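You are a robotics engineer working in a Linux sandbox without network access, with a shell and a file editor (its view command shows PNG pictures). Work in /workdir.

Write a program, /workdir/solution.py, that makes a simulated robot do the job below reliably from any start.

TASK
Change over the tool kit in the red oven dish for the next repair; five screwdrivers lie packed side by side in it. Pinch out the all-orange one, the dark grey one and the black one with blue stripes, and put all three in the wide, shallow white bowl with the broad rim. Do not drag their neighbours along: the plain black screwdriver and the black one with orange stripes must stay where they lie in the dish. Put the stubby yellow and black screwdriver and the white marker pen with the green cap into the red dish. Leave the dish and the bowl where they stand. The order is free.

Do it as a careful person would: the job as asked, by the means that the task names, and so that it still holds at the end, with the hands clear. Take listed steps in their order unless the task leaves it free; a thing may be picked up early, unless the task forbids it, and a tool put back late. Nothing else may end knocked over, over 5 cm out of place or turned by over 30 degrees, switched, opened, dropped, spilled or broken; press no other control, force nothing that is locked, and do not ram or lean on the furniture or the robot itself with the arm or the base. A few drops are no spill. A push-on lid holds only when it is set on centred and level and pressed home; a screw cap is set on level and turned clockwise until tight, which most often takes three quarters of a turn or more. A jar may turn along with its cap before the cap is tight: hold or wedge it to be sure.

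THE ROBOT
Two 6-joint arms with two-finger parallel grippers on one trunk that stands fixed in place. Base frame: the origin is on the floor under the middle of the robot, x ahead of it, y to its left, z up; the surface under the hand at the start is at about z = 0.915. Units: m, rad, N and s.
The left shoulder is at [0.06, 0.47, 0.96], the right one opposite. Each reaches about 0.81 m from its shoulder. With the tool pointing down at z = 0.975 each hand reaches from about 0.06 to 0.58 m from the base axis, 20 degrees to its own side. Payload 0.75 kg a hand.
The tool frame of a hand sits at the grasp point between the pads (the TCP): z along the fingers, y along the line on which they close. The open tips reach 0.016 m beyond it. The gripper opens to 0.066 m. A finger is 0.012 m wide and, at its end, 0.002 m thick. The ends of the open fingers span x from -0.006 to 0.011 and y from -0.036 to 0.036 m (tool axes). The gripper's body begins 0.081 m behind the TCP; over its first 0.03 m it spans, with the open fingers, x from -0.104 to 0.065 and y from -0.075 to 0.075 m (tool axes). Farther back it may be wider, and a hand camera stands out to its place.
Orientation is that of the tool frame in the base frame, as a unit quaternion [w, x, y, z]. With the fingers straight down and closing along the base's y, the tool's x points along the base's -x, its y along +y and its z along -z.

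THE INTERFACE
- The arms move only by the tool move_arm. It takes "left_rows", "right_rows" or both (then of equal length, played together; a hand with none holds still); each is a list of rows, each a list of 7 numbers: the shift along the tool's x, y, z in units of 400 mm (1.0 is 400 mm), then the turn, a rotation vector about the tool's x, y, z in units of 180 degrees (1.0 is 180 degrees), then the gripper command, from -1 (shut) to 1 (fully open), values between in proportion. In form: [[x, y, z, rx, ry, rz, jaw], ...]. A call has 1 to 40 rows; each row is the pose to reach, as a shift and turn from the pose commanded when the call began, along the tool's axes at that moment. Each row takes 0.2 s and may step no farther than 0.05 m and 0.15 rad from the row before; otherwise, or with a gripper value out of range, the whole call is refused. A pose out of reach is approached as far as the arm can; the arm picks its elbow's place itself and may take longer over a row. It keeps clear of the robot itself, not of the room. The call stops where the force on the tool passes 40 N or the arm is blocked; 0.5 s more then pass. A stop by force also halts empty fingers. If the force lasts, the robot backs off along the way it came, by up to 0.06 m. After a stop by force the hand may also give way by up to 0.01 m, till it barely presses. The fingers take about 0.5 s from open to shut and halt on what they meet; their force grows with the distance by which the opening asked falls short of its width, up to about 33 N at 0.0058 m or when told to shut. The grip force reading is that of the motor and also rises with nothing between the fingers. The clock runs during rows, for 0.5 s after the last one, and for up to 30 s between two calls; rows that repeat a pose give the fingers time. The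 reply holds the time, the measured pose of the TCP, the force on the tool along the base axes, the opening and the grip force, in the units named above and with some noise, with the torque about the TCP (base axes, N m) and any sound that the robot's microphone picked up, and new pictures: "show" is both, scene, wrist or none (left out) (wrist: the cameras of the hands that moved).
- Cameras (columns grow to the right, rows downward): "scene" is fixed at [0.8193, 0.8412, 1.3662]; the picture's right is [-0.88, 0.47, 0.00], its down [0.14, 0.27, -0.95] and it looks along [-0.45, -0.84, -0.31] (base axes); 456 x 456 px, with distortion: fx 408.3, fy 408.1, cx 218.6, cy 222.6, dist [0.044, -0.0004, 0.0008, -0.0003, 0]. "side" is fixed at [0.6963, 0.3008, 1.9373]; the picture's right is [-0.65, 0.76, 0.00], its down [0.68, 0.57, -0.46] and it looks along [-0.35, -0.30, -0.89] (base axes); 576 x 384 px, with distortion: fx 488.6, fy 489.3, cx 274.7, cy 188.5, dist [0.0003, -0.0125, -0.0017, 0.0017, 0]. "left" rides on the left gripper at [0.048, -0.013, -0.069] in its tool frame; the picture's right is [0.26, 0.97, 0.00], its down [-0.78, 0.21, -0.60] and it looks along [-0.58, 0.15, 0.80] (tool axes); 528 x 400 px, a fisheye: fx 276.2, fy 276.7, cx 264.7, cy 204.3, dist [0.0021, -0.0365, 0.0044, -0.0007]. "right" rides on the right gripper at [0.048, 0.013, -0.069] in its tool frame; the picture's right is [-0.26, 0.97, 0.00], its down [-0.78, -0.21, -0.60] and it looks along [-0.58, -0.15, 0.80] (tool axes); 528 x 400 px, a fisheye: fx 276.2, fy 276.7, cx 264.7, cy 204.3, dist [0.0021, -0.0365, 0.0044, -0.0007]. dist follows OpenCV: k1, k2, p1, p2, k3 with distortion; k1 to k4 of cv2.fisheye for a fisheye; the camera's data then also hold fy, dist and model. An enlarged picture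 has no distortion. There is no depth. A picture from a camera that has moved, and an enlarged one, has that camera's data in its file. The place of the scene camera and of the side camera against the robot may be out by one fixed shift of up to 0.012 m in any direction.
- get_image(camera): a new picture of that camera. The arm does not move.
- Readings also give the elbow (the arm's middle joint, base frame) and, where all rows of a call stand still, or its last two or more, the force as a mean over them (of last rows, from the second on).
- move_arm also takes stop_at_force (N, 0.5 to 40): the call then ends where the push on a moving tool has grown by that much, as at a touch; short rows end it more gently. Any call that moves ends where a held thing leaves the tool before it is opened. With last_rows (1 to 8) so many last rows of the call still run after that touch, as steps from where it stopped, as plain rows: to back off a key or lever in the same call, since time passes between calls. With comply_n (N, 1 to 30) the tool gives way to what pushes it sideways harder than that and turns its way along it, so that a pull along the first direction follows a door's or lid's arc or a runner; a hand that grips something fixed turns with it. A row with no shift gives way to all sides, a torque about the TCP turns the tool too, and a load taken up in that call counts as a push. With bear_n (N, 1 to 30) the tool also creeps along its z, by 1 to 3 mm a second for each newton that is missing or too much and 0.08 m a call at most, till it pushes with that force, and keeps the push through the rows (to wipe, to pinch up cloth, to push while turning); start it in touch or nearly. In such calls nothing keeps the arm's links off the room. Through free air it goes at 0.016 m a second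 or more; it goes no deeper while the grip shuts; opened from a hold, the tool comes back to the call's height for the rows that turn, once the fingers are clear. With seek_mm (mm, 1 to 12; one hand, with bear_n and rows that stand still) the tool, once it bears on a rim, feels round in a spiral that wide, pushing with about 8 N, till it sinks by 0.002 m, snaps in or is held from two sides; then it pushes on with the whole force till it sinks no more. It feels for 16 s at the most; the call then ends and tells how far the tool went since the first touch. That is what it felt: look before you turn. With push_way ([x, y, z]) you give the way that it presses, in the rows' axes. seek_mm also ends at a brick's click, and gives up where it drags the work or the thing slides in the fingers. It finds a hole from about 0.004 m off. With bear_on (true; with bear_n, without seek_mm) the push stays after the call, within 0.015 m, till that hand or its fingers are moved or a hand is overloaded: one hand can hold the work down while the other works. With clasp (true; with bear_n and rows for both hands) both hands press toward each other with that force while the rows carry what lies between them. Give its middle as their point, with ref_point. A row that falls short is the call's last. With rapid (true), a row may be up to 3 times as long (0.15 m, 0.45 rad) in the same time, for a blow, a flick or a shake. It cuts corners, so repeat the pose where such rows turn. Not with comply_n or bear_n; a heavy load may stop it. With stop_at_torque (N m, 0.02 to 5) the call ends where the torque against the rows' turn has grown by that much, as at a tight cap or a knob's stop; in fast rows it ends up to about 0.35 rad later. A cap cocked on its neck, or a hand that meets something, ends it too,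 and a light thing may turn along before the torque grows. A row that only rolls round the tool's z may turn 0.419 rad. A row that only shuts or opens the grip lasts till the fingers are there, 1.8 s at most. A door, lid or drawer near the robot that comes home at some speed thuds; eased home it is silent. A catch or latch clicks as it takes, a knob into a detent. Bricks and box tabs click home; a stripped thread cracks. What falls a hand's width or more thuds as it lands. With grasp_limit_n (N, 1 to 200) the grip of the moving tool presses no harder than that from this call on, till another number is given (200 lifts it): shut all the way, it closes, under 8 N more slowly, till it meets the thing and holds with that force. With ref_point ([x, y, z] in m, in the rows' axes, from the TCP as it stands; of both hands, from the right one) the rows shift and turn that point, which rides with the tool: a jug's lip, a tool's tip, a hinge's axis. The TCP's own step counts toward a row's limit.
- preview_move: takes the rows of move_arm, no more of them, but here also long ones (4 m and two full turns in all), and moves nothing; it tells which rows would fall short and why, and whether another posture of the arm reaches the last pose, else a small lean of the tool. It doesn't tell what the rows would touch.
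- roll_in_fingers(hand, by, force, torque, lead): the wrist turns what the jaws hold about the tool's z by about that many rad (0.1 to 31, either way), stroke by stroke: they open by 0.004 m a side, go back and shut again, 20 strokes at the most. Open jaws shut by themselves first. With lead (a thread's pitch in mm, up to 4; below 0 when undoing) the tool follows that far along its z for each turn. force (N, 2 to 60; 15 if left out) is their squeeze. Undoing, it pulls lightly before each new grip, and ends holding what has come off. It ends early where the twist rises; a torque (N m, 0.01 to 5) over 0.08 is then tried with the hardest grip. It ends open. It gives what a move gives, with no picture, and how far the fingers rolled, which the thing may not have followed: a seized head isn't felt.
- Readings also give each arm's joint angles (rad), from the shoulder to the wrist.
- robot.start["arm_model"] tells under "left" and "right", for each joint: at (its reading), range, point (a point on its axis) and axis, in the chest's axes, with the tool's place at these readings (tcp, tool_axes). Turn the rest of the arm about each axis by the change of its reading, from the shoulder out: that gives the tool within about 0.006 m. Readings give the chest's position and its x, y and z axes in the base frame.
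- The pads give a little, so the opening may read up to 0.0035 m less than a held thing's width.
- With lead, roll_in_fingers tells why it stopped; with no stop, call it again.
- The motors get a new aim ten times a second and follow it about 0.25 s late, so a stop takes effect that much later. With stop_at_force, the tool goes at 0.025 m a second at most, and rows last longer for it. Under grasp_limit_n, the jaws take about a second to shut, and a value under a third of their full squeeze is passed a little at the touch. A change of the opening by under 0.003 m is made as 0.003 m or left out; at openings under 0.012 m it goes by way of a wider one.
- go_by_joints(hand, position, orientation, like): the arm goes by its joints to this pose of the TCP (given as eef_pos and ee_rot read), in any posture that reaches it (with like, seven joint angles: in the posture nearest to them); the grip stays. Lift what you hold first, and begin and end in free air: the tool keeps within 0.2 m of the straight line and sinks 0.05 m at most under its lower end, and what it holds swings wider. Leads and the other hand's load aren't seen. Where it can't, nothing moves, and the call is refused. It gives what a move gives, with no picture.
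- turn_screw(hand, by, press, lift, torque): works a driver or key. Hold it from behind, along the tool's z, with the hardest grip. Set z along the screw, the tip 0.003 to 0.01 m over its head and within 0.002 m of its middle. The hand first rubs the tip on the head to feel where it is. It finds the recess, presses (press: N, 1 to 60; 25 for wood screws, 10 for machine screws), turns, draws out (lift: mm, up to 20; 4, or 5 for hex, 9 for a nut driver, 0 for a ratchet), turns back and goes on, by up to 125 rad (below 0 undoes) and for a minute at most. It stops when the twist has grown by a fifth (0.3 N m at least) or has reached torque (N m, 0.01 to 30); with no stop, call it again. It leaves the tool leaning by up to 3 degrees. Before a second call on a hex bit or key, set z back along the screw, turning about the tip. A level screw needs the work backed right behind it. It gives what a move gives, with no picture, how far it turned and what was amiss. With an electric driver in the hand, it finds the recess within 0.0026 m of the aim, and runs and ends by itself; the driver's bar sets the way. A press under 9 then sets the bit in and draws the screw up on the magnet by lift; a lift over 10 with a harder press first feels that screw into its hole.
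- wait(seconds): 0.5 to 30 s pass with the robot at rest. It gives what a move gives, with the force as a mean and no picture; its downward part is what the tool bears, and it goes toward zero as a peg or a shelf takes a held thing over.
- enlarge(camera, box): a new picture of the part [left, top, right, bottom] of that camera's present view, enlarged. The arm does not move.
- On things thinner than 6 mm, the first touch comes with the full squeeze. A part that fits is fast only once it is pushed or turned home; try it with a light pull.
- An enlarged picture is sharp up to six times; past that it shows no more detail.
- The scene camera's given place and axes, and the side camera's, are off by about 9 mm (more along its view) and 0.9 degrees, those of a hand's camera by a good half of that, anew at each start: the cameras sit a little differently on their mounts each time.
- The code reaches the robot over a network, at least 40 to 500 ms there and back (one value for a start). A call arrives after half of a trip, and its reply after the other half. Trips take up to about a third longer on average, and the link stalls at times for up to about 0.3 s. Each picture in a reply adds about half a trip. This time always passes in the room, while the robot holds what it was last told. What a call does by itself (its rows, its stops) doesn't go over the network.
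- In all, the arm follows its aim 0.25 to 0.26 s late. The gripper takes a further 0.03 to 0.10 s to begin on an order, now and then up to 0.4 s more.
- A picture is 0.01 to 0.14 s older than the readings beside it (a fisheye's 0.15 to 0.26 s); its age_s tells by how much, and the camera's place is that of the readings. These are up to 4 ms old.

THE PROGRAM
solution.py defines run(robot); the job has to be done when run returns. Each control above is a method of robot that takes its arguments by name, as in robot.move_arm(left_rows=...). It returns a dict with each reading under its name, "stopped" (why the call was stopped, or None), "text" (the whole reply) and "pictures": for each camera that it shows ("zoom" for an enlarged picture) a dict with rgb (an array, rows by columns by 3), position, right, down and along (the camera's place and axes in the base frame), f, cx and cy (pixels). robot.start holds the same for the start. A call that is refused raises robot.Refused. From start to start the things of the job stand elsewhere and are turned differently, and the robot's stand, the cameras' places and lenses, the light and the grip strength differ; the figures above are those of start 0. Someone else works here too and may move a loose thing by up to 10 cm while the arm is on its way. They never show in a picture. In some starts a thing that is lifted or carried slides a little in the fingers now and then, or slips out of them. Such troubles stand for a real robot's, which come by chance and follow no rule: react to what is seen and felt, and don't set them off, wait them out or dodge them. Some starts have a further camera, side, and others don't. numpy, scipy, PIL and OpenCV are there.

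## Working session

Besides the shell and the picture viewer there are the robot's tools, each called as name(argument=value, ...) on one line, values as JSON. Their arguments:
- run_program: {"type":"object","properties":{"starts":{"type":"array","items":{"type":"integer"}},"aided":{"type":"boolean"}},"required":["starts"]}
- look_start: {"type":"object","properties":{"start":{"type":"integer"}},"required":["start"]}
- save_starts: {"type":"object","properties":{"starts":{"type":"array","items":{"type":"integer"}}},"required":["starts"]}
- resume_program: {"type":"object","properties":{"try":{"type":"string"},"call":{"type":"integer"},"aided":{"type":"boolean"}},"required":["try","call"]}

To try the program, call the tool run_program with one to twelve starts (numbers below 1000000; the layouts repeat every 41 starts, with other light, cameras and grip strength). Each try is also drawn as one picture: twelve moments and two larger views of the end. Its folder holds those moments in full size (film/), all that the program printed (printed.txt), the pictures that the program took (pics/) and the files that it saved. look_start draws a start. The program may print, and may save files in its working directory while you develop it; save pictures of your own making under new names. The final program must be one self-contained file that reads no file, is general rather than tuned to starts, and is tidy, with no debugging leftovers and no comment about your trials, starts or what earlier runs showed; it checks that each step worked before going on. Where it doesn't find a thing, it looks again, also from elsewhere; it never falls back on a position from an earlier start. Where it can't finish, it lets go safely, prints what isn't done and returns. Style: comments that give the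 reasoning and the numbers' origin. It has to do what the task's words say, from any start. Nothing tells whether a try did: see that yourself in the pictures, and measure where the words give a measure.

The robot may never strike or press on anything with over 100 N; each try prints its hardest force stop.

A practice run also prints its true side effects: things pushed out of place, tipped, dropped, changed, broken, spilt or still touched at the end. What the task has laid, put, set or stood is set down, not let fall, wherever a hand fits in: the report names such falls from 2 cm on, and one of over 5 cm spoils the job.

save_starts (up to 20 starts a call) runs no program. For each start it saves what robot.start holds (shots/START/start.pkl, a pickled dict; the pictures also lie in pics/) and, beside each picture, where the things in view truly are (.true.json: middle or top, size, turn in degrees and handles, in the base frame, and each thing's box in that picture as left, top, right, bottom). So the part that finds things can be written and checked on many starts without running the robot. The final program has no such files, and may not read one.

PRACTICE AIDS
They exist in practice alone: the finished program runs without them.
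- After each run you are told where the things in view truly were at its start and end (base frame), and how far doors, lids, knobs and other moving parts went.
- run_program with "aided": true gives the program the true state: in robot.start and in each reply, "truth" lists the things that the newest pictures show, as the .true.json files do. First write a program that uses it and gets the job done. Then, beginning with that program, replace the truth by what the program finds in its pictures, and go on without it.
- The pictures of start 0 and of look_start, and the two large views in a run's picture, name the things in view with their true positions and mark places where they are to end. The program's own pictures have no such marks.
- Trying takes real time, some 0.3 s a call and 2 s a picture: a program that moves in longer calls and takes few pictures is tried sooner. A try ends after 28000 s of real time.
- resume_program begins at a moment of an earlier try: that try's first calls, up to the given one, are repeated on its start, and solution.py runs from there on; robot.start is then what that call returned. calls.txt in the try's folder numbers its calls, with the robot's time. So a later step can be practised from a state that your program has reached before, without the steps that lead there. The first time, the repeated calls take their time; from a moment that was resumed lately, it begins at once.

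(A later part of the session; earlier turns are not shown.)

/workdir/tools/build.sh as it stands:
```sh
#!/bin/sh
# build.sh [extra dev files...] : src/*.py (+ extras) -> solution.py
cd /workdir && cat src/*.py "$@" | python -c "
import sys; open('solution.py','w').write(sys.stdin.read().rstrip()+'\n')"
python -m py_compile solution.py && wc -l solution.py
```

View /workdir/view/a.png

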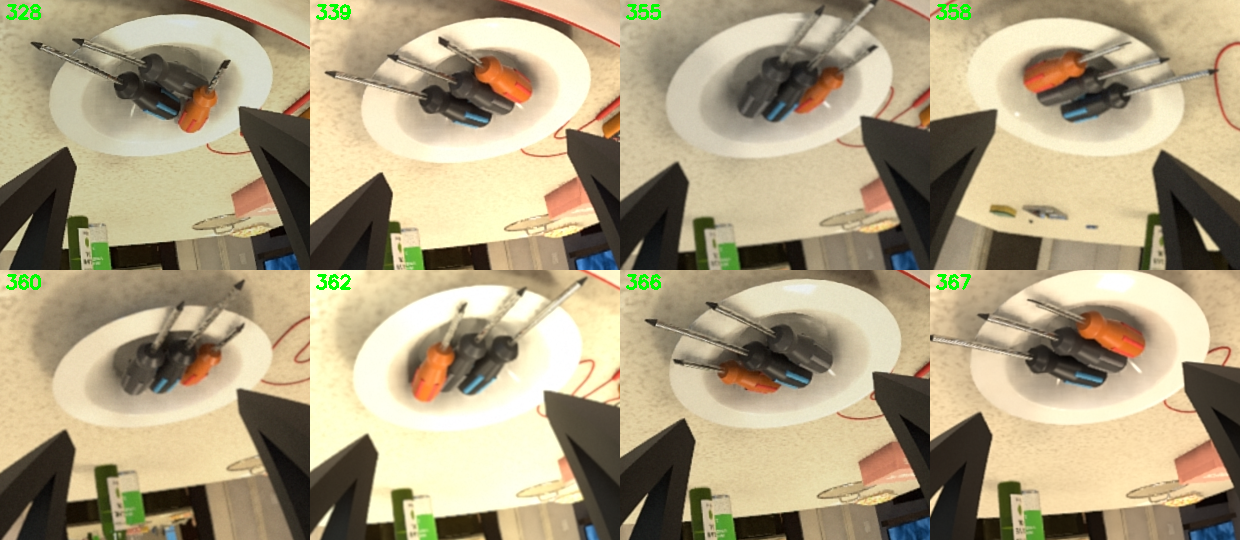

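```bash
cd /workdir && rm -rf keep/src_027 && cp -r src keep/src_027 && tools/build.sh && cat src/b_view.py src/g_scene.py
```

```text
1795 solution.py
# ----------------------------------------------------------------------------------------------
# Pictures
# ----------------------------------------------------------------------------------------------

class Camera:
    """A hand camera's fisheye lens at some pose; the columns of axes are right, down and along."""

    def __init__(self, picture, position, axes):
        self.picture, self.position, self.axes = picture, position, axes
        self.focal = np.array([picture["f"], picture["fy"]])
        self.centre = np.array([picture["cx"], picture["cy"]])

    def project(self, points):
        q = (points - self.position) @ self.axes
        off_axis = np.hypot(q[..., 0], q[..., 1]) + 1e-9
        angle = np.arctan2(off_axis, q[..., 2])
        bent = angle * np.polyval([*self.picture["dist"][3::-1], 1], np.minimum(angle, 1.3) ** 2)
        return q[..., :2] * (bent / off_axis)[..., None] * self.focal + self.centre


def sample(image, pixels):
    """The image at these pixels (..., n, 2); NaN outside it."""
    flat = pixels.reshape(-1, pixels.shape[-2], 2).astype(np.float32)
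    values = cv2.remap(image, flat[..., 0], flat[..., 1], cv2.INTER_LINEAR,
                       borderValue=[np.nan] * 4)
    return values.reshape(pixels.shape[:-1] + image.shape[2:])


def find_edges(image, pixels, normals, reach, contrast):
    """The place along each normal where the image falls, and whether it is a real edge."""
    steps = np.arange(-reach - 1, reach + 1.01, 0.5)
    profile = sample(image, pixels[:, None] + steps[:, None] * normals[:, None])
    fall = np.nan_to_num(profile[:, :-4] - profile[:, 4:]) / contrast
    steps = steps[2:-2]
    inner = fall[:, 1:-1]
    peak = (inner >= fall[:, :-2]) & (inner > fall[:, 2:]) & (inner > 1)
    # Of several edges the stronger one wins, and of two good ones the nearer.
    worth = np.log(np.maximum(inner, 1)) - 0.8 * np.abs(steps[1:-1]) / reach
    best = np.where(peak, worth, -9).argmax(1) + 1
    a, b, c = (fall[np.arange(len(best)), best + k] for k in (-1, 0, 1))
    offset = steps[best] + 0.25 * (a - c) / np.minimum(a - 2 * b + c, -1e-6)
    return pixels + np.clip(offset, -reach, reach)[:, None] * normals, peak.any(1)


def fit_outline(trace, shown, image, contrast, start, prior, covariance, reaches):
    """Fit parameters so that an outline lies on the image's edges, held by a Gaussian prior.

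    trace(x) gives two arrays of pixels: the outline's points, and for each a point a little
    farther along it, with the inside on the right.  It depends on the parameters x[shown] alone.
    Each reach (px) is one search for the edges.
    Returns the parameters, their covariance and the share of the points that lie on an edge.
    """
    x, held = start.copy(), np.linalg.inv(covariance)
    for reach in reaches:
        pixels, ahead = trace(x)
        normals = unit(ahead - pixels) @ np.array([[0.0, -1.0], [1.0, 0.0]])
        edges, real = find_edges(image, pixels, normals, reach, contrast)
        miss = ((pixels - edges) * normals).sum(1)
        ways = np.eye(len(x))[shown]
        slopes = np.stack([((trace(x + 1e-5 * way)[0] - pixels) * normals).sum(1)
                           for way in ways], 1) @ ways / 1e-5
        for _ in range(4):
            # Neighbouring points err together, so each counts as if it were 1.5 px unsure.
            weight = real / (1 + (3 * miss / reach) ** 2) ** 2 / max(1.5, reach / 2) ** 2
            information = held + slopes.T @ (weight[:, None] * slopes)
            step = np.linalg.solve(information, held @ (prior - x) - slopes.T @ (weight * miss))
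            x, miss = x + step, miss + slopes @ step
    return x, np.linalg.inv(information), (real & (np.abs(miss) < 1.2)).mean()


# One finger's hull in the tool's axes, y counted outward from the opening: four corners of the
# tip, four at the knuckle.  Fitted to the outlines of the fingers in the hand cameras' pictures.
FINGER = np.array([[0.0086, 0, 0.016], [0.0086, 0.0018, 0.016],
                   [-0.0013, 0, 0.016], [-0.0013, 0.0018, 0.016],
                   [0.019, 0.0049, -0.035], [0.019, 0.0229, -0.035],
                   [-0.019, 0.0049, -0.035], [-0.012, 0.0229, -0.035]])
PADS = np.array([0.0037, 0, 0.007])     # the middle of where the pads meet a thing

# Corners of the hand (tool axes), measured on enlarged pictures of it: the rail and its back
# plate, the camera on the near side and the bracket on the far side.
HAND = np.array(
    [(x, y, z) for x, z in ((-0.015, -0.069), (0.022, -0.069), (-0.024, -0.09), (0.034, -0.09))
     for y in np.linspace(-0.075, 0.075, 11)]
    + [(x, y, z) for x, z in ((0.046, -0.076), (0.058, -0.067), (0.067, -0.079),
                              (-0.058, -0.11), (-0.098, -0.093), (-0.107, -0.116))
       for y in np.linspace(-0.024, 0.024, 5)])
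KNUCKLE = np.array([(x, y, -0.044) for x in (-0.022, -0.005, 0.013, 0.03) for y in (0.005, 0.028)])


def fingers(points, opening):
    """Points of one finger, placed on both; for several openings, one set for each."""
    one = points + np.multiply.outer(opening, [[0, 0.5, 0]])
    return np.concatenate([one, one * [1, -1, 1]], -2)


def finger_outline(camera, opening):
    """Points on the fingers' straight edges as this camera (in the tool's axes) sees them."""
    points, ahead = [], []
    for corners in np.split(fingers(FINGER, opening), 2):
        q = (corners - camera.position) @ camera.axes
        hull = cv2.convexHull((1000 * q[:, :2] / q[:, 2:]).astype(np.float32), returnPoints=False)
        for a, b in zip(hull[:, 0], np.roll(hull[:, 0], -1)):
            if min(a, b) < 4:
                count = int(np.linalg.norm(corners[b] - corners[a]) / 0.0012) + 1
                share = (np.arange(count)[:, None] + 0.5) / count
                points.append(corners[a] + share * (corners[b] - corners[a]))
                ahead.append(points[-1] + 0.001 * unit(corners[b] - corners[a]))
    return np.concatenate(points), np.concatenate(ahead)


def dish_rim(dish):
    """Points round the inner edge of the dish's rim, clockwise from above."""
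    straight = DISH_HALF - DISH_CORNER
    arc = np.linspace(0, np.pi / 2, 11)
    quarter = np.concatenate([
        np.c_[np.full(14, DISH_HALF[0]), np.linspace(0.003, straight[1], 15)[:-1]],
        straight + DISH_CORNER * direction(arc)[:, :2],
        np.c_[np.linspace(straight[0], 0.003, 23)[1:], np.full(22, DISH_HALF[1])]])
    half = np.concatenate([quarter, (quarter * [-1, 1])[::-1]])
    ring = np.concatenate([half, -half])[::-1]
    c, s = np.cos(dish[2]), np.sin(dish[2])
    return np.c_[dish[:2] + ring @ np.array([[c, s], [-s, c]]), np.full(len(ring), DISH_RIM)]


def dish_outline(dish):
    """The rim and the outer corners of the handles."""
    along, across = grid([-1, 1], [-1, 1])
    return np.r_[dish_rim(dish), np.r_[dish[:2], DISH_RIM]
                 + np.outer(along, (DISH_HALF[0] + 0.025) * direction(dish[2]))
                 + np.outer(across, 0.06 * direction(dish[2] + np.pi / 2))]


def bowl_rim(bowl):
    """Points round the outer edge of the bowl, clockwise from above."""
    return np.r_[bowl, BOWL_RIM] + BOWL_RADIUS * direction(-np.arange(120) * np.pi / 60)


def ring_trace(camera, ring):
    pixels = camera.project(ring)
    return pixels, pixels + np.roll(pixels, -1, 0) - np.roll(pixels, 1, 0)




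# ----------------------------------------------------------------------------------------------
# What is where
# ----------------------------------------------------------------------------------------------

@dataclass(frozen=True)
class Vessel:
    """The dish or the bowl, as the filter sees it."""
    name: str
    part: range         # its numbers in the filter's state
    rim: callable
    layer: str          # the layer that falls across the rim's edge,
    contrast: float     # by at least this much,
    share: float        # along at least this share of what is in sight


DISH = Vessel("red dish", range(24, 27), dish_rim, "unred", 15, 0.5)
BOWL = Vessel("white bowl", range(27, 29), bowl_rim, "white", 8, 0.35)
PATTERNS = {kind: Pattern(kind) for kind in (BLUE, STRIPED, ORANGE, GREY, BLACK, STUBBY, PEN)}
GOALS = {**dict.fromkeys(TO_BOWL, BOWL), **dict.fromkeys(TO_DISH + TO_STAY, DISH)}
TWINS = {GREY, BLACK}
# The top, as far as the arms reach over it.
CELLS = np.stack(grid(np.arange(0.24, 0.86, 0.03), np.arange(-0.6, 0.61, 0.03), TOP + 0.015), 1)


def is_free(things, points):
    """Whether a handle can be at these points: not where the handle of one of these things is."""
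    free = np.ones(points.shape[:-1], bool)
    for kind, lie in things.items():
        offset = points[..., :2] - lie.at(PATTERNS[kind].middle)[:2]
        along = np.clip(offset @ lie.axis[:2], -0.02, 0.02)
        free &= np.linalg.norm(offset - np.multiply.outer(along, lie.axis[:2]), axis=-1) > 0.013
    return free


class Scene:
    """Where everything is, and how far off each hand's reading is.

    The rims are large and of known size and height, so a sight of one fixes the camera against it
    to a millimetre or two.  One Kalman filter holds both hands' errors, the dish and the bowl.
    """

    def __init__(self, robot):
        self.arms = [Arm(robot, side) for side in ("left", "right")]
        # The description gives the hands' errors as some millimetres and 2 to 6 degrees.  Fits over
        # many postures put nearly all of that in a fixed offset of each joint, most at the wrist.
        hand = np.r_[0.018, 0.012, 0.012, np.full(3, 0.045), np.repeat([0.006, 0.005], 3)]
        self.state = np.zeros(29)
        self.covariance = np.diag(np.r_[hand, hand, np.ones(5)] ** 2)
        self.postures = {arm: arm.posture for arm in self.arms}
        self.lies = {}                          # how each thing lay when it was last seen
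        self.lost = {DISH, BOWL, *PATTERNS}     # not seen yet, or missed where it was
        self.seen = {}                          # the scores of what the newest view shows
        self.swept = {}                         # the cells of the top where each was sought in vain
        self.across = set()                     # things that lie across others
        self.told_apart = False                 # the twins
        self.taken = []                         # things that a hand has had, in that order
        for arm in self.arms:
            arm.find_mount(robot.start["pictures"][arm.side])
        for arm in self.arms:
            self.seek(self.study(arm, robot.start["pictures"][arm.side]), self.lost & set(TO_DISH))

    @property
    def dish(self):
        return self.state[DISH.part]

    @property
    def bowl(self):
        return self.state[BOWL.part]

    def hand_part(self, arm):
        return 12 * self.arms.index(arm) + np.arange(12)

    def place_of(self, thing):
        """Where a thing or a vessel was last seen; None if never."""
        if thing in self.lies:
            return self.lies[thing].at(thing.balance if thing is PEN else PATTERNS[thing].middle)
        if thing in (DISH, BOWL) and self.state[thing.part].any():
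            return np.r_[self.state[thing.part][:2], TOP + 0.015]
        return None

    def vessel_at(self, point, bowl_radius=BOWL_RADIUS):
        """The vessel that a point is in; None beside both, and under the bowl's broad rim."""
        radius = np.linalg.norm(point[:2] - self.bowl)
        if radius < bowl_radius and point[2] > np.interp(radius, *BOWL_PROFILE) - 0.01:
            return BOWL
        return DISH if outside_rim(self.dish, point) < 0 else None

    def is_home(self, kind):
        """Whether the thing has been seen with both its handle and its middle well in its goal."""
        return kind in set(self.lies) - self.lost and all(
            self.vessel_at(point, BOWL_RADIUS - 0.02) is GOALS[kind]
            for point in (self.place_of(kind), self.lies[kind].at(kind.length / 2)))

    def in_dish(self, kind):
        """The thing's place and heading in the dish's axes."""
        return np.r_[in_dish_axes(self.dish, self.place_of(kind)),
                     heading_of(self.lies[kind].axis) - self.dish[2]]

    def relief(self, centre, without):
        things = {kind: lie for kind, lie in self.lies.items() if kind is not without}
        return Relief(centre, partial(surface, self.dish, self.bowl, things))

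    def support(self, kind, vessel):
        """The surface that a thing rests on in this vessel, or with None on the bare top."""
        if vessel is None:
            return lambda points: np.full(points.shape[:-1], TOP)
        # Only what has been carried can lie on others.  They count as thinner by the 4 mm to which
        # their places are known.
        later = self.taken[self.taken.index(kind):] if kind in self.taken else self.lies
        things = {other: lie for other, lie in self.lies.items() if other not in later}
        return partial(surface, self.dish, self.bowl, things, thinner=0.004)

    def zone(self, view, vessel):
        """What of the view can show a thing in this vessel, or with None on the bare top."""
        if vessel is DISH:
            return view.through(dish_rim(self.dish))
        view = view.past(dish_outline(self.dish))
        return view if vessel is BOWL or BOWL in self.lost else view.past(bowl_rim(self.bowl))

    def touch(self, point):
        """The hand has been at work here, and may have nudged the vessel by some millimetres."""
        vessel = self.vessel_at(point)
        if vessel:
            part = vessel.part[:2]
            self.covariance[part, part] += 0.002 ** 2

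    def look(self, arm):
        """Take a picture with the hand at rest, and bring all that it shows up to date."""
        arm.send(arm.aim[0][None], arm.aim[1][None], show="wrist")
        return self.study(arm, arm.reply["pictures"][arm.side])

    def study(self, arm, picture):
        whole = view = View(arm.camera(picture), arm.opening)
        if arm.load:
            whole.camera = whole.seen_from(*arm.pose)
            view = whole.without(whole.hidden_by(arm.load, arm.hold.lie(*arm.pose), 0.004))
        # What the offsets leave drifts: by some 0.2 degrees and 1 mm once the joints have turned by
        # 1 rad in all, and by twice that once the wrist has swung round.
        way = np.interp(np.abs(arm.posture - self.postures[arm]).sum(), [0, 1, 5], [0.25, 1, 2])
        part = self.hand_part(arm)[6:]
        self.covariance[part, part] += (way * np.repeat([0.003, 0.001], 3)) ** 2
        self.postures[arm] = arm.posture
        self.seen = {}
        for vessel in (DISH, BOWL):
            if self.place_of(DISH) is not None or vessel is DISH:
                self.find_rim(arm, view, vessel)
        whole.camera = view.camera = view.seen_from(*arm.pose)
        for kind in PATTERNS:
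            if kind in self.lies:
                self.track(view, kind)
        return whole

    def in_sight(self, arm, view, vessel, state):
        """The share of the rim that the view would show."""
        view.camera = view.seen_from(*arm.pose_given(state[self.hand_part(arm)]))
        rim = vessel.rim(state[vessel.part])
        near = np.linalg.norm(rim - view.camera.position, axis=1) < 0.6
        return (np.isfinite(view.read("value", rim)) & near).mean()

    def fit_rim(self, arm, view, vessel, start, anew):
        """The filter after one rim's measurement, and the share of the rim that lies on edges.

        Anew, what was known of that vessel's place is forgotten.  The share is 0 for a bad fit.
        """
        prior, covariance = self.state.copy(), self.covariance.copy()
        if anew:
            prior[vessel.part] = start[vessel.part]
            covariance[vessel.part] = covariance[:, vessel.part] = 0
            covariance[vessel.part, vessel.part] = 0.2 ** 2

        def trace(x):
            camera = view.seen_from(*arm.pose_given(x[self.hand_part(arm)]))
            return ring_trace(camera, vessel.rim(x[vessel.part]))

        state, after, share = fit_outline(
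            trace, np.r_[self.hand_part(arm), vessel.part], view.layer(vessel.layer),
            vessel.contrast, start, prior, covariance, (22, 14, 9, 5, 3, 3))
        # Over six degrees of freedom a squared distance of 50 is far beyond chance.
        surprise = (state - prior) @ np.linalg.solve(covariance, state - prior)
        least = max(vessel.share * self.in_sight(arm, view, vessel, state), 0.35 if anew else 0.1)
        return (share if share > least and surprise < 50 else 0), state, after

    def guesses(self, arm, view, vessel, sight):
        """Other states to fit a rim from, each with whether the vessel's place is taken anew."""
        if sight > 0.12:
            # One fit reaches some 4 degrees, and the hand's lean can be off by more than that.
            for lean in 0.06 * np.r_[np.eye(3), -np.eye(3)]:
                start = self.state.copy()
                start[self.hand_part(arm)[6:9]] += lean
                yield start, False
        if sight > 0.5 or vessel in self.lost:
            view.camera = view.seen_from(*arm.pose)
            spot = spot_dish(view) if vessel is DISH else spot_bowl(view, self.dish)
            if spot is not None:
                start = self.state.copy()
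                start[vessel.part] = spot
                if vessel is DISH:      # the dish looks the same after half a turn
                    start[DISH.part[2]] = self.dish[2] + wrap(2 * (spot[2] - self.dish[2])) / 2
                # Either the hand is farther off than was thought, or the vessel has been moved.
                if self.place_of(vessel) is not None:
                    yield start, False
                yield start, True

    def find_rim(self, arm, view, vessel):
        known = self.place_of(vessel) is not None
        sight = self.in_sight(arm, view, vessel, self.state) if known else 0
        best = self.fit_rim(arm, view, vessel, self.state, False) if sight > 0.12 else (0,)
        if vessel in self.lost or best[0] < 0.8 * sight:
            for start, anew in self.guesses(arm, view, vessel, sight):
                fit = self.fit_rim(arm, view, vessel, start, anew)
                if fit[0] > (1.2 if anew else 1.1) * best[0]:
                    best = fit
        if best[0]:
            self.lost.discard(vessel)
            self.seen[vessel] = best[0]
            self.adopt(*best[1:])
        elif sight > 0.6:
            self.lost.add(vessel)

    def adopt(self, state, covariance):
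        """Take the filter's new state.  Things were measured against the rims, and go with them."""
        spin = turn((state[DISH.part[2]] - self.dish[2]) * UP)
        for kind, lie in self.lies.items():
            part = (BOWL if self.vessel_at(self.place_of(kind)) is BOWL else DISH).part[:2]
            butt = np.r_[state[part], 0] + spin @ (lie.butt - np.r_[self.state[part], 0])
            self.lies[kind] = Lie(butt, spin @ lie.axis)
        self.state, self.covariance = state, covariance
        for arm in self.arms:
            arm.error = state[self.hand_part(arm)]

    def rivals(self, kind, across):
        """How the things lie that this one might be mistaken for, and so must keep apart from.

        One that lies across the others must show its colours well, so then only its twin counts.
        """
        return {other: lie for other, lie in self.lies.items() if other is not kind
                and ({kind, other} == TWINS or not (across or other in self.lost))}

    def track(self, view, kind):
        """Measure a thing again where it lay, if the view shows that place well."""
        pattern, lie = PATTERNS[kind], self.lies[kind]
        if not view.shows_well(lie.at(pattern.middle)):
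            return
        rivals, vessel = self.rivals(kind, kind in self.across), self.vessel_at(self.place_of(kind))
        zone = self.zone(view, vessel)
        alone = zone.without_things(rivals)
        if pattern.evidence(alone, lie.butt[None], lie.axis[None])[1][:2].min() > 0.45:
            lie = pattern.measure(alone, self.support(kind, vessel), lie)
            self.lost.add(kind)
            if is_free(rivals, lie.at(pattern.middle)):
                self.offer(kind, lie, pattern.judge(zone, alone, lie, False), kind in self.across)

    def offer(self, kind, lie, score, across):
        """Of the poses that one view allows the best counts, and of two as good the lower."""
        score *= np.exp(-15 * (lie.at(kind.balance)[2] - TOP))
        if score > self.seen.get(kind, 0):
            self.lies[kind], self.seen[kind] = lie, score
            self.across = self.across | {kind} if across else self.across - {kind}
            self.lost.discard(kind)
            self.swept.pop(kind, None)

    def seek(self, view, kinds):
        """Search the whole of the newest view for these things."""
        if self.place_of(DISH) is None:
            return
        around = CELLS[:, None] + 0.05 * direction(np.arange(8) * np.pi / 4)
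        swept = (np.isfinite(self.zone(view, BOWL).read("value", around))
                 & view.shows_well(around)).all(1) | (outside_rim(self.dish, CELLS) < 0)
        for kind in (kind for kind in PATTERNS if kind in kinds):
            self.swept[kind] = self.swept.get(kind, False) | swept
            self.search(view, kind, False)
            if kind in self.taken and kind in self.lost:
                self.search(view, kind, True)
        self.tell_apart(view)

    def search(self, view, kind, across):
        pattern, rivals = PATTERNS[kind], self.rivals(kind, across)
        # Until a thing has been seen, the task says where it is.
        first = None if kind in TO_DISH else DISH
        for vessel in (DISH, BOWL, None) if kind in self.lies else (first,):
            zone = self.zone(view, vessel)
            alone = zone.without_things(rivals)
            for lie in pattern.search(alone, self.support(kind, vessel), partial(is_free, rivals)):
                if self.vessel_at(lie.at(pattern.middle)) is vessel:
                    # Where they were put, things lie close together and each shows less.
                    expected = kind in self.taken and vessel is GOALS[kind] and not across
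                    self.offer(kind, lie, pattern.judge(zone, alone, lie, not expected), across)

    def tell_apart(self, view):
        """The grey and the plain black screwdriver differ in shade alone, by 28% or more."""
        if TWINS <= set(self.seen) and all(self.vessel_at(self.place_of(k)) is DISH for k in TWINS):
            ratio = np.divide(*(PATTERNS[k].shade(view, self.lies[k]) for k in (GREY, BLACK)))
            if ratio < 1 / 1.14:
                self.lies[GREY], self.lies[BLACK] = self.lies[BLACK], self.lies[GREY]
            self.told_apart |= abs(np.log(ratio)) > np.log(1.14)
        if not self.told_apart:
            for kind in TWINS:
                self.lies.pop(kind, None)
                self.seen.pop(kind, None)
                self.lost.add(kind)
```

```bash
cd /workdir && cat src/f_find.py
```

```text
# ----------------------------------------------------------------------------------------------
# Finding things
# ----------------------------------------------------------------------------------------------

def fill_hull(mask, pixels):
    cv2.fillConvexPoly(mask, cv2.convexHull(np.rint(pixels).astype(np.int32)), 1)


class View:
    """A hand camera's picture as layers to search in.  What the hand hides is NaN."""

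    def __init__(self, in_tool, opening):
        self.in_tool = in_tool      # the camera in the tool's axes
        self.camera = None          # and in the base frame, once the hand's true pose is known
        rgb = in_tool.picture["rgb"].astype(np.float32)
        row, column = np.indices(rgb.shape[:2])
        # The image circle ends one focal length from the centre; the rail fills the lowest sixth.
        off_centre = np.hypot(column - in_tool.centre[0], row - in_tool.centre[1])
        hidden = off_centre > 1.02 * in_tool.focal[0]
        hand = (row > len(rgb) * 5 / 6).astype(np.uint8)
        for part in (FINGER, np.r_[FINGER[4:], KNUCKLE, [[0.022, 0.04, -0.06]]]):
            for corners in np.split(fingers(part, opening), 2):
                fill_hull(hand, in_tool.project(corners))
        hidden |= cv2.dilate(hand, np.ones((7, 7))) > 0
        hue, saturation, value = cv2.split(cv2.cvtColor(rgb, cv2.COLOR_RGB2HSV))
        light = np.percentile(value[~hidden], 85)       # as bright as the cream top
        value /= light

        def tint(low, high, least):
            return (ramp(hue, low - 4, low) * ramp(hue, high + 4, high)
                    * ramp(saturation, least - 0.12, least) * ramp(value, 0.15, 0.3))

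        # The limits hold 96% of each thing's pixels over the range of light and colour cast.
        # Where the red is burnt out, paint looks paler and more yellow.
        red, green, blue = cv2.split(rgb)
        burnt = ramp(red, 240, 252)
        self.layers = {
            "orange": tint(10, 26 + 16 * burnt, 0.56 - 0.08 * burnt),
            "yellow": tint(36, 58 + 4 * burnt, 0.58 - 0.12 * burnt),
            "green": ramp((green - np.maximum(red, blue)) / light, 0.015, 0.06),
            "blue": tint(175, 220, 0.28) * ramp(value, 0.28, 0.4),
            "dark": ramp(value, 0.66, 0.48) * ramp(saturation * value, 0.3, 0.2),
            "dim": ramp(value, 0.8, 0.55),
            "pale": ramp(value, 0.35, 0.5) * ramp(saturation, 0.5, 0.4),
            "value": value, "log": np.log(rgb + 15), "ink": -np.log(rgb.min(2) + 15),
            # The rim's red against the cream glaze; the second part keeps orange out.
            "unred": green - red + 0.7 * np.maximum(green - blue, 0),
            "white": blue, "whiteness": blue / (np.maximum(red, green) + 1)}
        self.veil = np.where(hidden, np.nan, 0).astype(np.float32)

    def seen_from(self, position, axes):
        """The camera in the base frame, with the hand in this pose."""
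        return Camera(self.in_tool.picture, position + axes @ self.in_tool.position,
                      axes @ self.in_tool.axes)

    def hidden_by(self, kind, lie, spare):
        """The pixels that a thing covers, if it were thicker all round by spare."""
        mask = np.zeros(self.veil.shape, np.uint8)
        axes = thing_axes(heading_of(lie.axis), np.arcsin(lie.axis[2]), 0)
        for ends in zip(kind.stations, kind.stations[1:]):
            station, angle = grid(np.linspace(*ends, 3), np.arange(12) * np.pi / 6)
            ring = (kind.radius(station) + spare)[:, None] * direction(angle)[:, :2]
            points = lie.butt + np.c_[station, ring] @ axes.T
            if (unit(points - self.camera.position) @ self.camera.axes[:, 2]).min() > 0.1:
                fill_hull(mask, self.camera.project(points))
        return mask > 0

    def without(self, mask):
        """The same view with more of it hidden."""
        view = copy(self)
        view.veil = np.where(mask, np.nan, self.veil)
        return view

    def without_things(self, things):
        return self.without(np.any([self.hidden_by(*thing, 0) for thing in things.items()], axis=0))

    def through(self, rim):
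        """Only what is seen through this opening."""
        return self.without(cv2.erode(self.covered(rim).astype(np.uint8), np.ones((7, 7))) == 0)

    def past(self, outline):
        """Only what is seen past something with this outline."""
        return self.without(self.covered(outline))

    def covered(self, points):
        """The pixels that the hull of these points covers."""
        hull = ConvexHull(points[:, :2]).vertices
        ring = interp1d(np.arange(len(hull) + 1), points[np.r_[hull, hull[0]]], axis=0)
        pixels = np.rint(self.camera.project(ring(np.arange(0, len(hull), 0.2))))
        return cv2.fillPoly(np.zeros(self.veil.shape, np.uint8), [pixels.astype(np.int32)], 1) > 0

    def shows_well(self, points):
        """Whether a pixel covers no more than 2.6 mm of the top there, foreshortened as it is."""
        offset = self.camera.position - points
        return (offset ** 2).sum(-1) / self.camera.focal[0] < 0.0026 * offset[..., 2]

    def layer(self, name):
        return (self.layers[name].T + self.veil.T).T

    def read(self, name, points):
        pixels = self.camera.project(points)
        return (sample(self.layers[name], pixels).T + sample(self.veil, pixels).T).T

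    def plan(self, layer, height, cell, half):
        """The picture laid flat at some height round the camera: the cells' places and values."""
        line = np.arange(-half, half, cell)
        points = np.stack(np.meshgrid(*(line + c for c in self.camera.position[:2]), height,
                                      indexing="ij"), -1)[:, :, 0]
        return points[..., :2], self.read(layer, points)


def best_fit(image, kernel):
    """The cell round which the image is most like the kernel, and how much so."""
    match = cv2.filter2D(np.nan_to_num(image), -1, kernel.astype(np.float32),
                         borderType=cv2.BORDER_CONSTANT)
    return np.unravel_index(match.argmax(), match.shape), match.max()


def kernel_places(cell, half):
    line = np.arange(-round(half / cell), round(half / cell) + 1) * cell
    return np.stack(np.meshgrid(line, line, indexing="ij"), -1)


def spot_dish(view):
    """Rough place of the dish: a red ring of its size, round something pale.  None if not seen."""
    xy, unred = view.plan("unred", DISH_RIM, 0.003, 0.55)
    # The hand's unknown lean stretches the flat picture by some per cent, so the red is spread.
    red = cv2.dilate(np.nan_to_num(ramp(unred, -25, -50)), np.ones((9, 9)))
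    pale = view.plan("pale", DISH_RIM, 0.003, 0.55)[1]
    image = red - 0.5 * np.nan_to_num(pale) * (1 - red)
    found = []
    for heading in np.radians(np.arange(-180, 0, 10)):
        out = outside_rim(np.array([0, 0, heading]), kernel_places(0.003, 0.2))
        ring, inside = np.abs(out - 0.003) < 0.004, np.abs(out + 0.03) < 0.008
        cell, match = best_fit(image, ring / ring.sum() - inside / inside.sum())
        found.append((match, *xy[cell], heading))
    return np.array(max(found)[1:]) if max(found)[0] > 0.55 else None


def spot_bowl(view, dish):
    """Rough place of the bowl: a broad ring that is whiter than the top round it."""
    xy, whiteness = view.plan("whiteness", BOWL_RIM, 0.003, 0.55)
    pale = view.plan("pale", BOWL_RIM, 0.003, 0.55)[1] > 0.5
    clear = pale & (outside_rim(dish, xy) > 0.005)
    if clear.sum() < 1000:
        return None
    # The glaze is bluer than the top by 0.08 to 0.15 of the red.
    white = np.clip((whiteness - np.percentile(whiteness[clear], 35)) / 0.04 - 1, -1, 1)
    image = np.where(clear, white, np.where(np.isnan(whiteness), 0, -0.5)).astype(np.float32)
    radius = np.linalg.norm(kernel_places(0.003, 0.14), axis=-1) - BOWL_RADIUS
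    rim, around = np.abs(radius + 0.018) < 0.012, np.abs(radius - 0.016) < 0.01
    cell, match = best_fit(image, rim / rim.sum() - 0.6 * around / around.sum())
    return xy[cell] if match > 0.6 else None


class Pattern:
    """Where a kind of thing shows its outline and its colours, as probes round its axis."""
    WEIGHTS = np.array([0.5, 0.2, 0.08, 0.22])      # outline, paint, mark, rest

    def __init__(self, kind):
        self.kind = kind

        def sides(first, last, count):
            return [(station, kind.radius(station), 0, angle)
                    for station in np.linspace(first, last, count) for angle in (0, 180)]

        def end(station, radius, rounding, angles):
            inward = -rounding * np.sign(np.sin(np.radians(angles[0])))
            return [(station + inward, radius - rounding, rounding, a) for a in angles]

        def area(first, last, count, shares):
            station, share = grid(np.linspace(first, last, count), shares)
            return np.c_[station, share * kind.radius(station), np.zeros((len(share), 2))]

        # A probe: the station and radius of a ring round the axis, a further step outward from
        # it, and the direction of both in the picture (0 across the thing, 90 toward its tip).
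        thick = max(kind.radii)
        if kind is PEN:
            self.edges = (sides(0.094, 0.128, 6) + sides(0.004, 0.004, 1)
                          + end(0.135, thick, 0.002, (45, 70, 90, 110, 135))
                          + end(0, 0.0075, 0.002, (225, 250, 270, 290, 315)))
            self.paint = area(0.096, 0.128, 6, [-0.6, 0, 0.6])
            self.mark = area(-0.002, 0.006, 3, [-0.6, 0, 0.6])
            self.rest = area(0.018, 0.076, 10, [-0.7, 0.7])
        else:
            handle = kind.stations[5]
            self.edges = (sides(0.2 * handle, 0.55 * handle, 3)
                          + sides(0.66 * handle, 0.9 * handle, 4)
                          + end(-0.001, thick, 0.6 * thick, (205, 230, 255, 285, 310, 335))
                          + end(handle, 0.85 * thick, 0.6 * thick, (20, 35, 50, 130, 145, 160)))
            self.paint = area(0.08 * handle, 0.94 * handle, 9, [-0.7, 0, 0.7])
            self.mark = area(0.15 * handle, 0.45 * handle, 3, np.linspace(-0.9, 0.9, 11))
            self.rest = area(handle + 0.012, kind.length - 0.004, 8, [-1.8, -0.6, 0, 0.6, 1.8])
        self.edges = np.array(self.edges, float)
        self.middle = self.paint[:, 0].mean()

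    def evidence(self, view, butt, axis, slack=0.0):
        """For each pose: how well the outline, the paint, the mark and the rest fit (-1 to 1), and
        what share of each is in sight.  The outline may be off by slack."""
        kind, axis = self.kind, axis[:, None]

        def place(probes):
            station, radius, step, angle = probes.T[..., None]
            centre = butt[:, None] + station * axis
            sight = unit(centre - view.camera.position)
            across = unit(np.cross(axis, sight))
            angle = np.radians(angle)
            way = np.cos(angle) * across + np.sin(angle) * np.cross(sight, across)
            spoke = unit(way - (way * axis).sum(-1, keepdims=True) * axis)
            return centre + radius * spoke + step * way, way

        # An edge is smeared over up to 5 px, and 2.5 px are 0.009 of the distance.
        points, outward = place(self.edges)
        distance = np.linalg.norm(points - view.camera.position, axis=-1, keepdims=True)
        step = (slack + 0.0005 + 0.008 * distance) * outward
        # Paint is darker than the ground in some colour, by a factor of 2 (0.7 in ink) or more.
        contrast = view.read("ink", points - step) - view.read("ink", points + step)
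        outline = np.clip(contrast / 0.55, -0.3, 1.3) - 0.3

        points = place(self.paint)[0]
        paint = view.read(kind.paint, points)
        if kind.mark:
            ribbed = self.paint[:, 0] < self.mark[:, 0].max() + 0.015
            paint = np.maximum(paint, ribbed * view.read(kind.mark, points))

        # Ribs cover a fifth to a half of their stretch, and no handle has another one's ribs.
        points = place(self.mark)[0]
        mark = view.read(kind.mark, points) - 0.06 if kind.mark else 0.06
        for other in {"orange", "blue"} - {kind.mark}:
            mark = mark - view.read(other, points) * (kind.paint == "dark")

        points = place(self.rest)[0]
        if kind is PEN:
            rest = 2 * view.read("pale", points) - 1
        else:
            # A shaft differs, in some colour, from the pale ground on both its sides.
            line = view.read("log", points).reshape(len(butt), -1, 5, 3)
            left, middle, right = line[:, :, :1], line[:, :, 1:4], line[:, :, 4:]
            apart = np.minimum(np.abs(middle - left).max(3), np.abs(middle - right).max(3)).mean(2)
            pale = view.read("pale", points).reshape(len(butt), -1, 5)[:, :, ::4].min(2)
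            rest = 1.6 * pale * ramp(apart, 0.02, 0.17) - 0.6

        parts = outline, 2 * paint - 1, mark, rest
        seen = np.array([np.isfinite(part).mean(1) for part in parts])
        fit = np.array([np.nan_to_num(part).mean(1) for part in parts]) / np.maximum(seen, 0.01)
        fit[2] = np.clip(fit[2] / 0.06, -1, 1)
        return fit, seen

    def score(self, view, butt, axis, slack=0.0):
        fit, seen = self.evidence(view, butt, axis, slack)
        return self.WEIGHTS @ (fit * seen)

    def judge(self, view, alone, lie, strict):
        """The pose's score, or 0 if the view does not bear it out; alone hides the other things.

        A thing that is expected there need only look about right.  Elsewhere each part must be in
        sight and fit, or a print on the towel or a test lead's probe might pass for it.
        """
        fit, seen = (part[:, 0] for part in self.evidence(alone, lie.butt[None], lie.axis[None]))
        score = self.WEIGHTS @ (fit * seen)
        good = fit[1] > 0.4 and score > max(0.15, 0.25 * self.WEIGHTS @ seen)
        if strict:
            # The stubby and the pen lie free and show their whole outline; the others are packed.
            least = (0.5, 0.7, 0.3, -0.2) if self.kind in TO_DISH else (-1, 0.7, 0.3, 0.2)
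            in_sight = self.evidence(view, lie.butt[None], lie.axis[None])[1].min() > 0.7
            good = good and in_sight and (fit > least).all() and seen.min() > 0.4
        return score if good else 0

    def shade(self, view, lie):
        """How light the handle is, against the top."""
        station, across = grid(np.linspace(0.15, 0.85, 15) * self.kind.stations[5],
                               np.linspace(-0.5, 0.5, 7))
        aside = unit(np.cross(lie.axis, lie.at(self.middle) - view.camera.position))
        points = lie.at(station) + np.outer(across * self.kind.radius(station), aside)
        return np.nanmean(view.read("value", points))

    def refine(self, view, lie, sure):
        """The best pose within about 1 cm of this one, whose height is good to about sure (m)."""
        point, heading, slope = lie.at(self.middle), heading_of(lie.axis), np.arcsin(lie.axis[2])
        # Sliding along the line of sight changes only the size, so it is the third way to move.
        # The last two turn the thing; they are given as the shift at 5 cm from the middle.
        sight = unit(point - view.camera.position)
        ways = np.array([direction(heading), direction(heading + np.pi / 2), sight])
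        wide = np.stack(grid(0.003 * np.arange(-3, 4), 0.002 * np.arange(-5, 6), 0,
                             0.002 * np.arange(-4, 5), 0), 1)
        near = np.stack(grid(*[[0, -1, 1]] * 5), 1)
        best = np.zeros(5)
        for moves in (wide, 0.0015 * near, 0.001 * near, 0.001 * near, 0.0005 * near):
            x = best + moves
            axis = direction(heading + x[:, 3] / 0.05, slope + x[:, 4] / 0.05)
            butt = point + x[:, :3] @ ways - self.middle * axis
            i = (self.score(view, butt, axis) - 150 * (x[:, [0, 1, 3]] ** 2).sum(1)
                 - 0.02 * ((x[:, 2] * sight[2]) ** 2 + (2 * x[:, 4]) ** 2) / sure ** 2).argmax()
            best = x[i]
        return Lie(butt[i], axis[i])

    def in_fingers(self, view, pose, hold):
        """The hold as the view shows it: between pads a thing can only slide and pivot."""
        near = np.stack(grid(*[[0, -1, 1]] * 3), 1)
        best = np.zeros(3)      # the slide along it and across it, and the pivot as a shift at 5 cm
        for moves in (np.stack(grid(0.004 * np.arange(-8, 9), 0, 0.003 * np.arange(-32, 33)), 1),
                      0.002 * near, 0.0015 * near, 0.001 * near, 0.001 * near):
            x = best + moves
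            pivot = turn(np.outer(x[:, 2] / 0.05, [0, 1, 0]))
            axes = pivot @ hold.axes
            butt = (PADS + pivot @ (hold.butt - PADS)
                    + x[:, :1] * axes[:, :, 0] + x[:, 1:2] * axes[:, :, 2])
            fit, seen = self.evidence(view, pose[0] + butt @ pose[1].T, axes[:, :, 0] @ pose[1].T)
            # Much of a held thing is out of the picture, so what counts is how the rest fits.
            score = self.WEIGHTS @ (fit * seen) / (self.WEIGHTS @ seen + 0.25)
            # A pivot changes little but the size in the picture: it takes more to be believed.
            i = (score + 0.1 * np.exp(-(x[:, 0] / 0.015) ** 2) - 0.02 * (x[:, 1] / 0.002) ** 2
                 + 0.3 * np.exp(-(x[:, 2] / 0.009) ** 2)).argmax()
            best = x[i]
        return Hold(axes[i], butt[i], hold.width)

    def resting(self, view, support, point, heading):
        """Put the thing's middle at each point and let it settle on the support, along the line of
        sight.  Returns its butt and its axis then, and how far it has risen."""
        kind, sight = self.kind, point - view.camera.position
        lead = self.middle - kind.balance
        middle = point - lead * direction(heading)
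        slope, level = settle(*floor_under(support, kind, middle, heading, 12, [-40, 0, 40]))
        rise, axis = level + lead * np.sin(slope) - point[:, 2], direction(heading, slope)
        return point + sight * (rise / sight[:, 2])[:, None] - self.middle * axis, axis, rise

    def measure(self, view, support, lie):
        """The best pose that looks much like this one and is all but at rest on the support."""
        lie = self.refine(view, lie, 0.003)
        point = lie.at(self.middle)
        sight = point - view.camera.position
        # The line of sight may graze the bowl's side, or pass over a neighbour, and so allow
        # several places of rest.  Round things roll down, so the lower ones are likelier.
        height, heading = grid(TOP + np.arange(0.009, 0.07, 0.003),
                               heading_of(lie.axis) + np.radians(np.arange(-12, 13, 1.5)))
        point = point + np.outer((height - point[2]) / sight[2], sight)
        butt, axis, rise = self.resting(view, support, point, heading)
        best = (self.score(view, butt, axis) - 3000 * rise ** 2 - 5 * height).argmax()
        return self.refine(view, Lie(butt[best], axis[best]), 0.0015)

    def search(self, view, support, is_free):
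        """The poses in this view that look most like the thing, with its middle where is_free."""
        kind, height = self.kind, TOP + 0.022
        xy, paint = view.plan(kind.paint, height, 0.004, 0.4)
        seeds = cv2.blur(np.nan_to_num(paint), (3, 3)) > 0.5
        if kind.mark and kind is not PEN:
            mark = np.nan_to_num(view.plan(kind.mark, height, 0.004, 0.4)[1])
            seeds &= cv2.dilate(mark, np.ones((13, 13))) > 0.5
        # A thing has pale ground near it; the floor and the robot's own base have not.
        seeds &= cv2.blur(np.nan_to_num(view.plan("pale", height, 0.004, 0.4)[1]), (41, 41)) > 0.15
        seeds &= view.shows_well(np.dstack([xy, np.full(seeds.shape, height)])) & is_free(xy)
        xy = xy[::2, ::2][seeds[::2, ::2]]
        if not len(xy):
            return []
        i, heading = grid(np.arange(len(xy)), np.radians(np.arange(0, 360, 10)))
        middle = np.c_[xy[i], np.full(len(i), height)]
        for _ in range(2):
            butt, axis, _ = self.resting(view, support, middle, heading)
            middle = butt + self.middle * axis
        score = self.score(view, butt, axis, 0.003)
        found = []
        while len(found) < 8 and score.max() > 0.15:
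            best = score.argmax()
            found.append(self.measure(view, support, Lie(butt[best], axis[best])))
            for tried in (Lie(butt[best], axis[best]), found[-1]):
                apart = np.linalg.norm(np.cross(middle - tried.at(self.middle), tried.axis), axis=1)
                near = np.linalg.norm(middle - tried.at(self.middle), axis=1) < 0.025
                score[near & (apart < 0.012) & (axis @ tried.axis > 0.96)] = -1
        return [lie for lie in found if is_free(lie.at(self.middle))]
```

```bash
cd /workdir && cp solution.py keep/solution_028.py && grep -n -i -E "truth|pickle|open\(|note\(|start [0-9]|trial|debug" solution.py; awk 'length>100' solution.py | wc -l; python -m pyflakes solution.py 2>&1 | head; tail -4 solution.py
```

```text
0
python3.13: No module named pyflakes


def run(robot):
    Job(robot).work()
```

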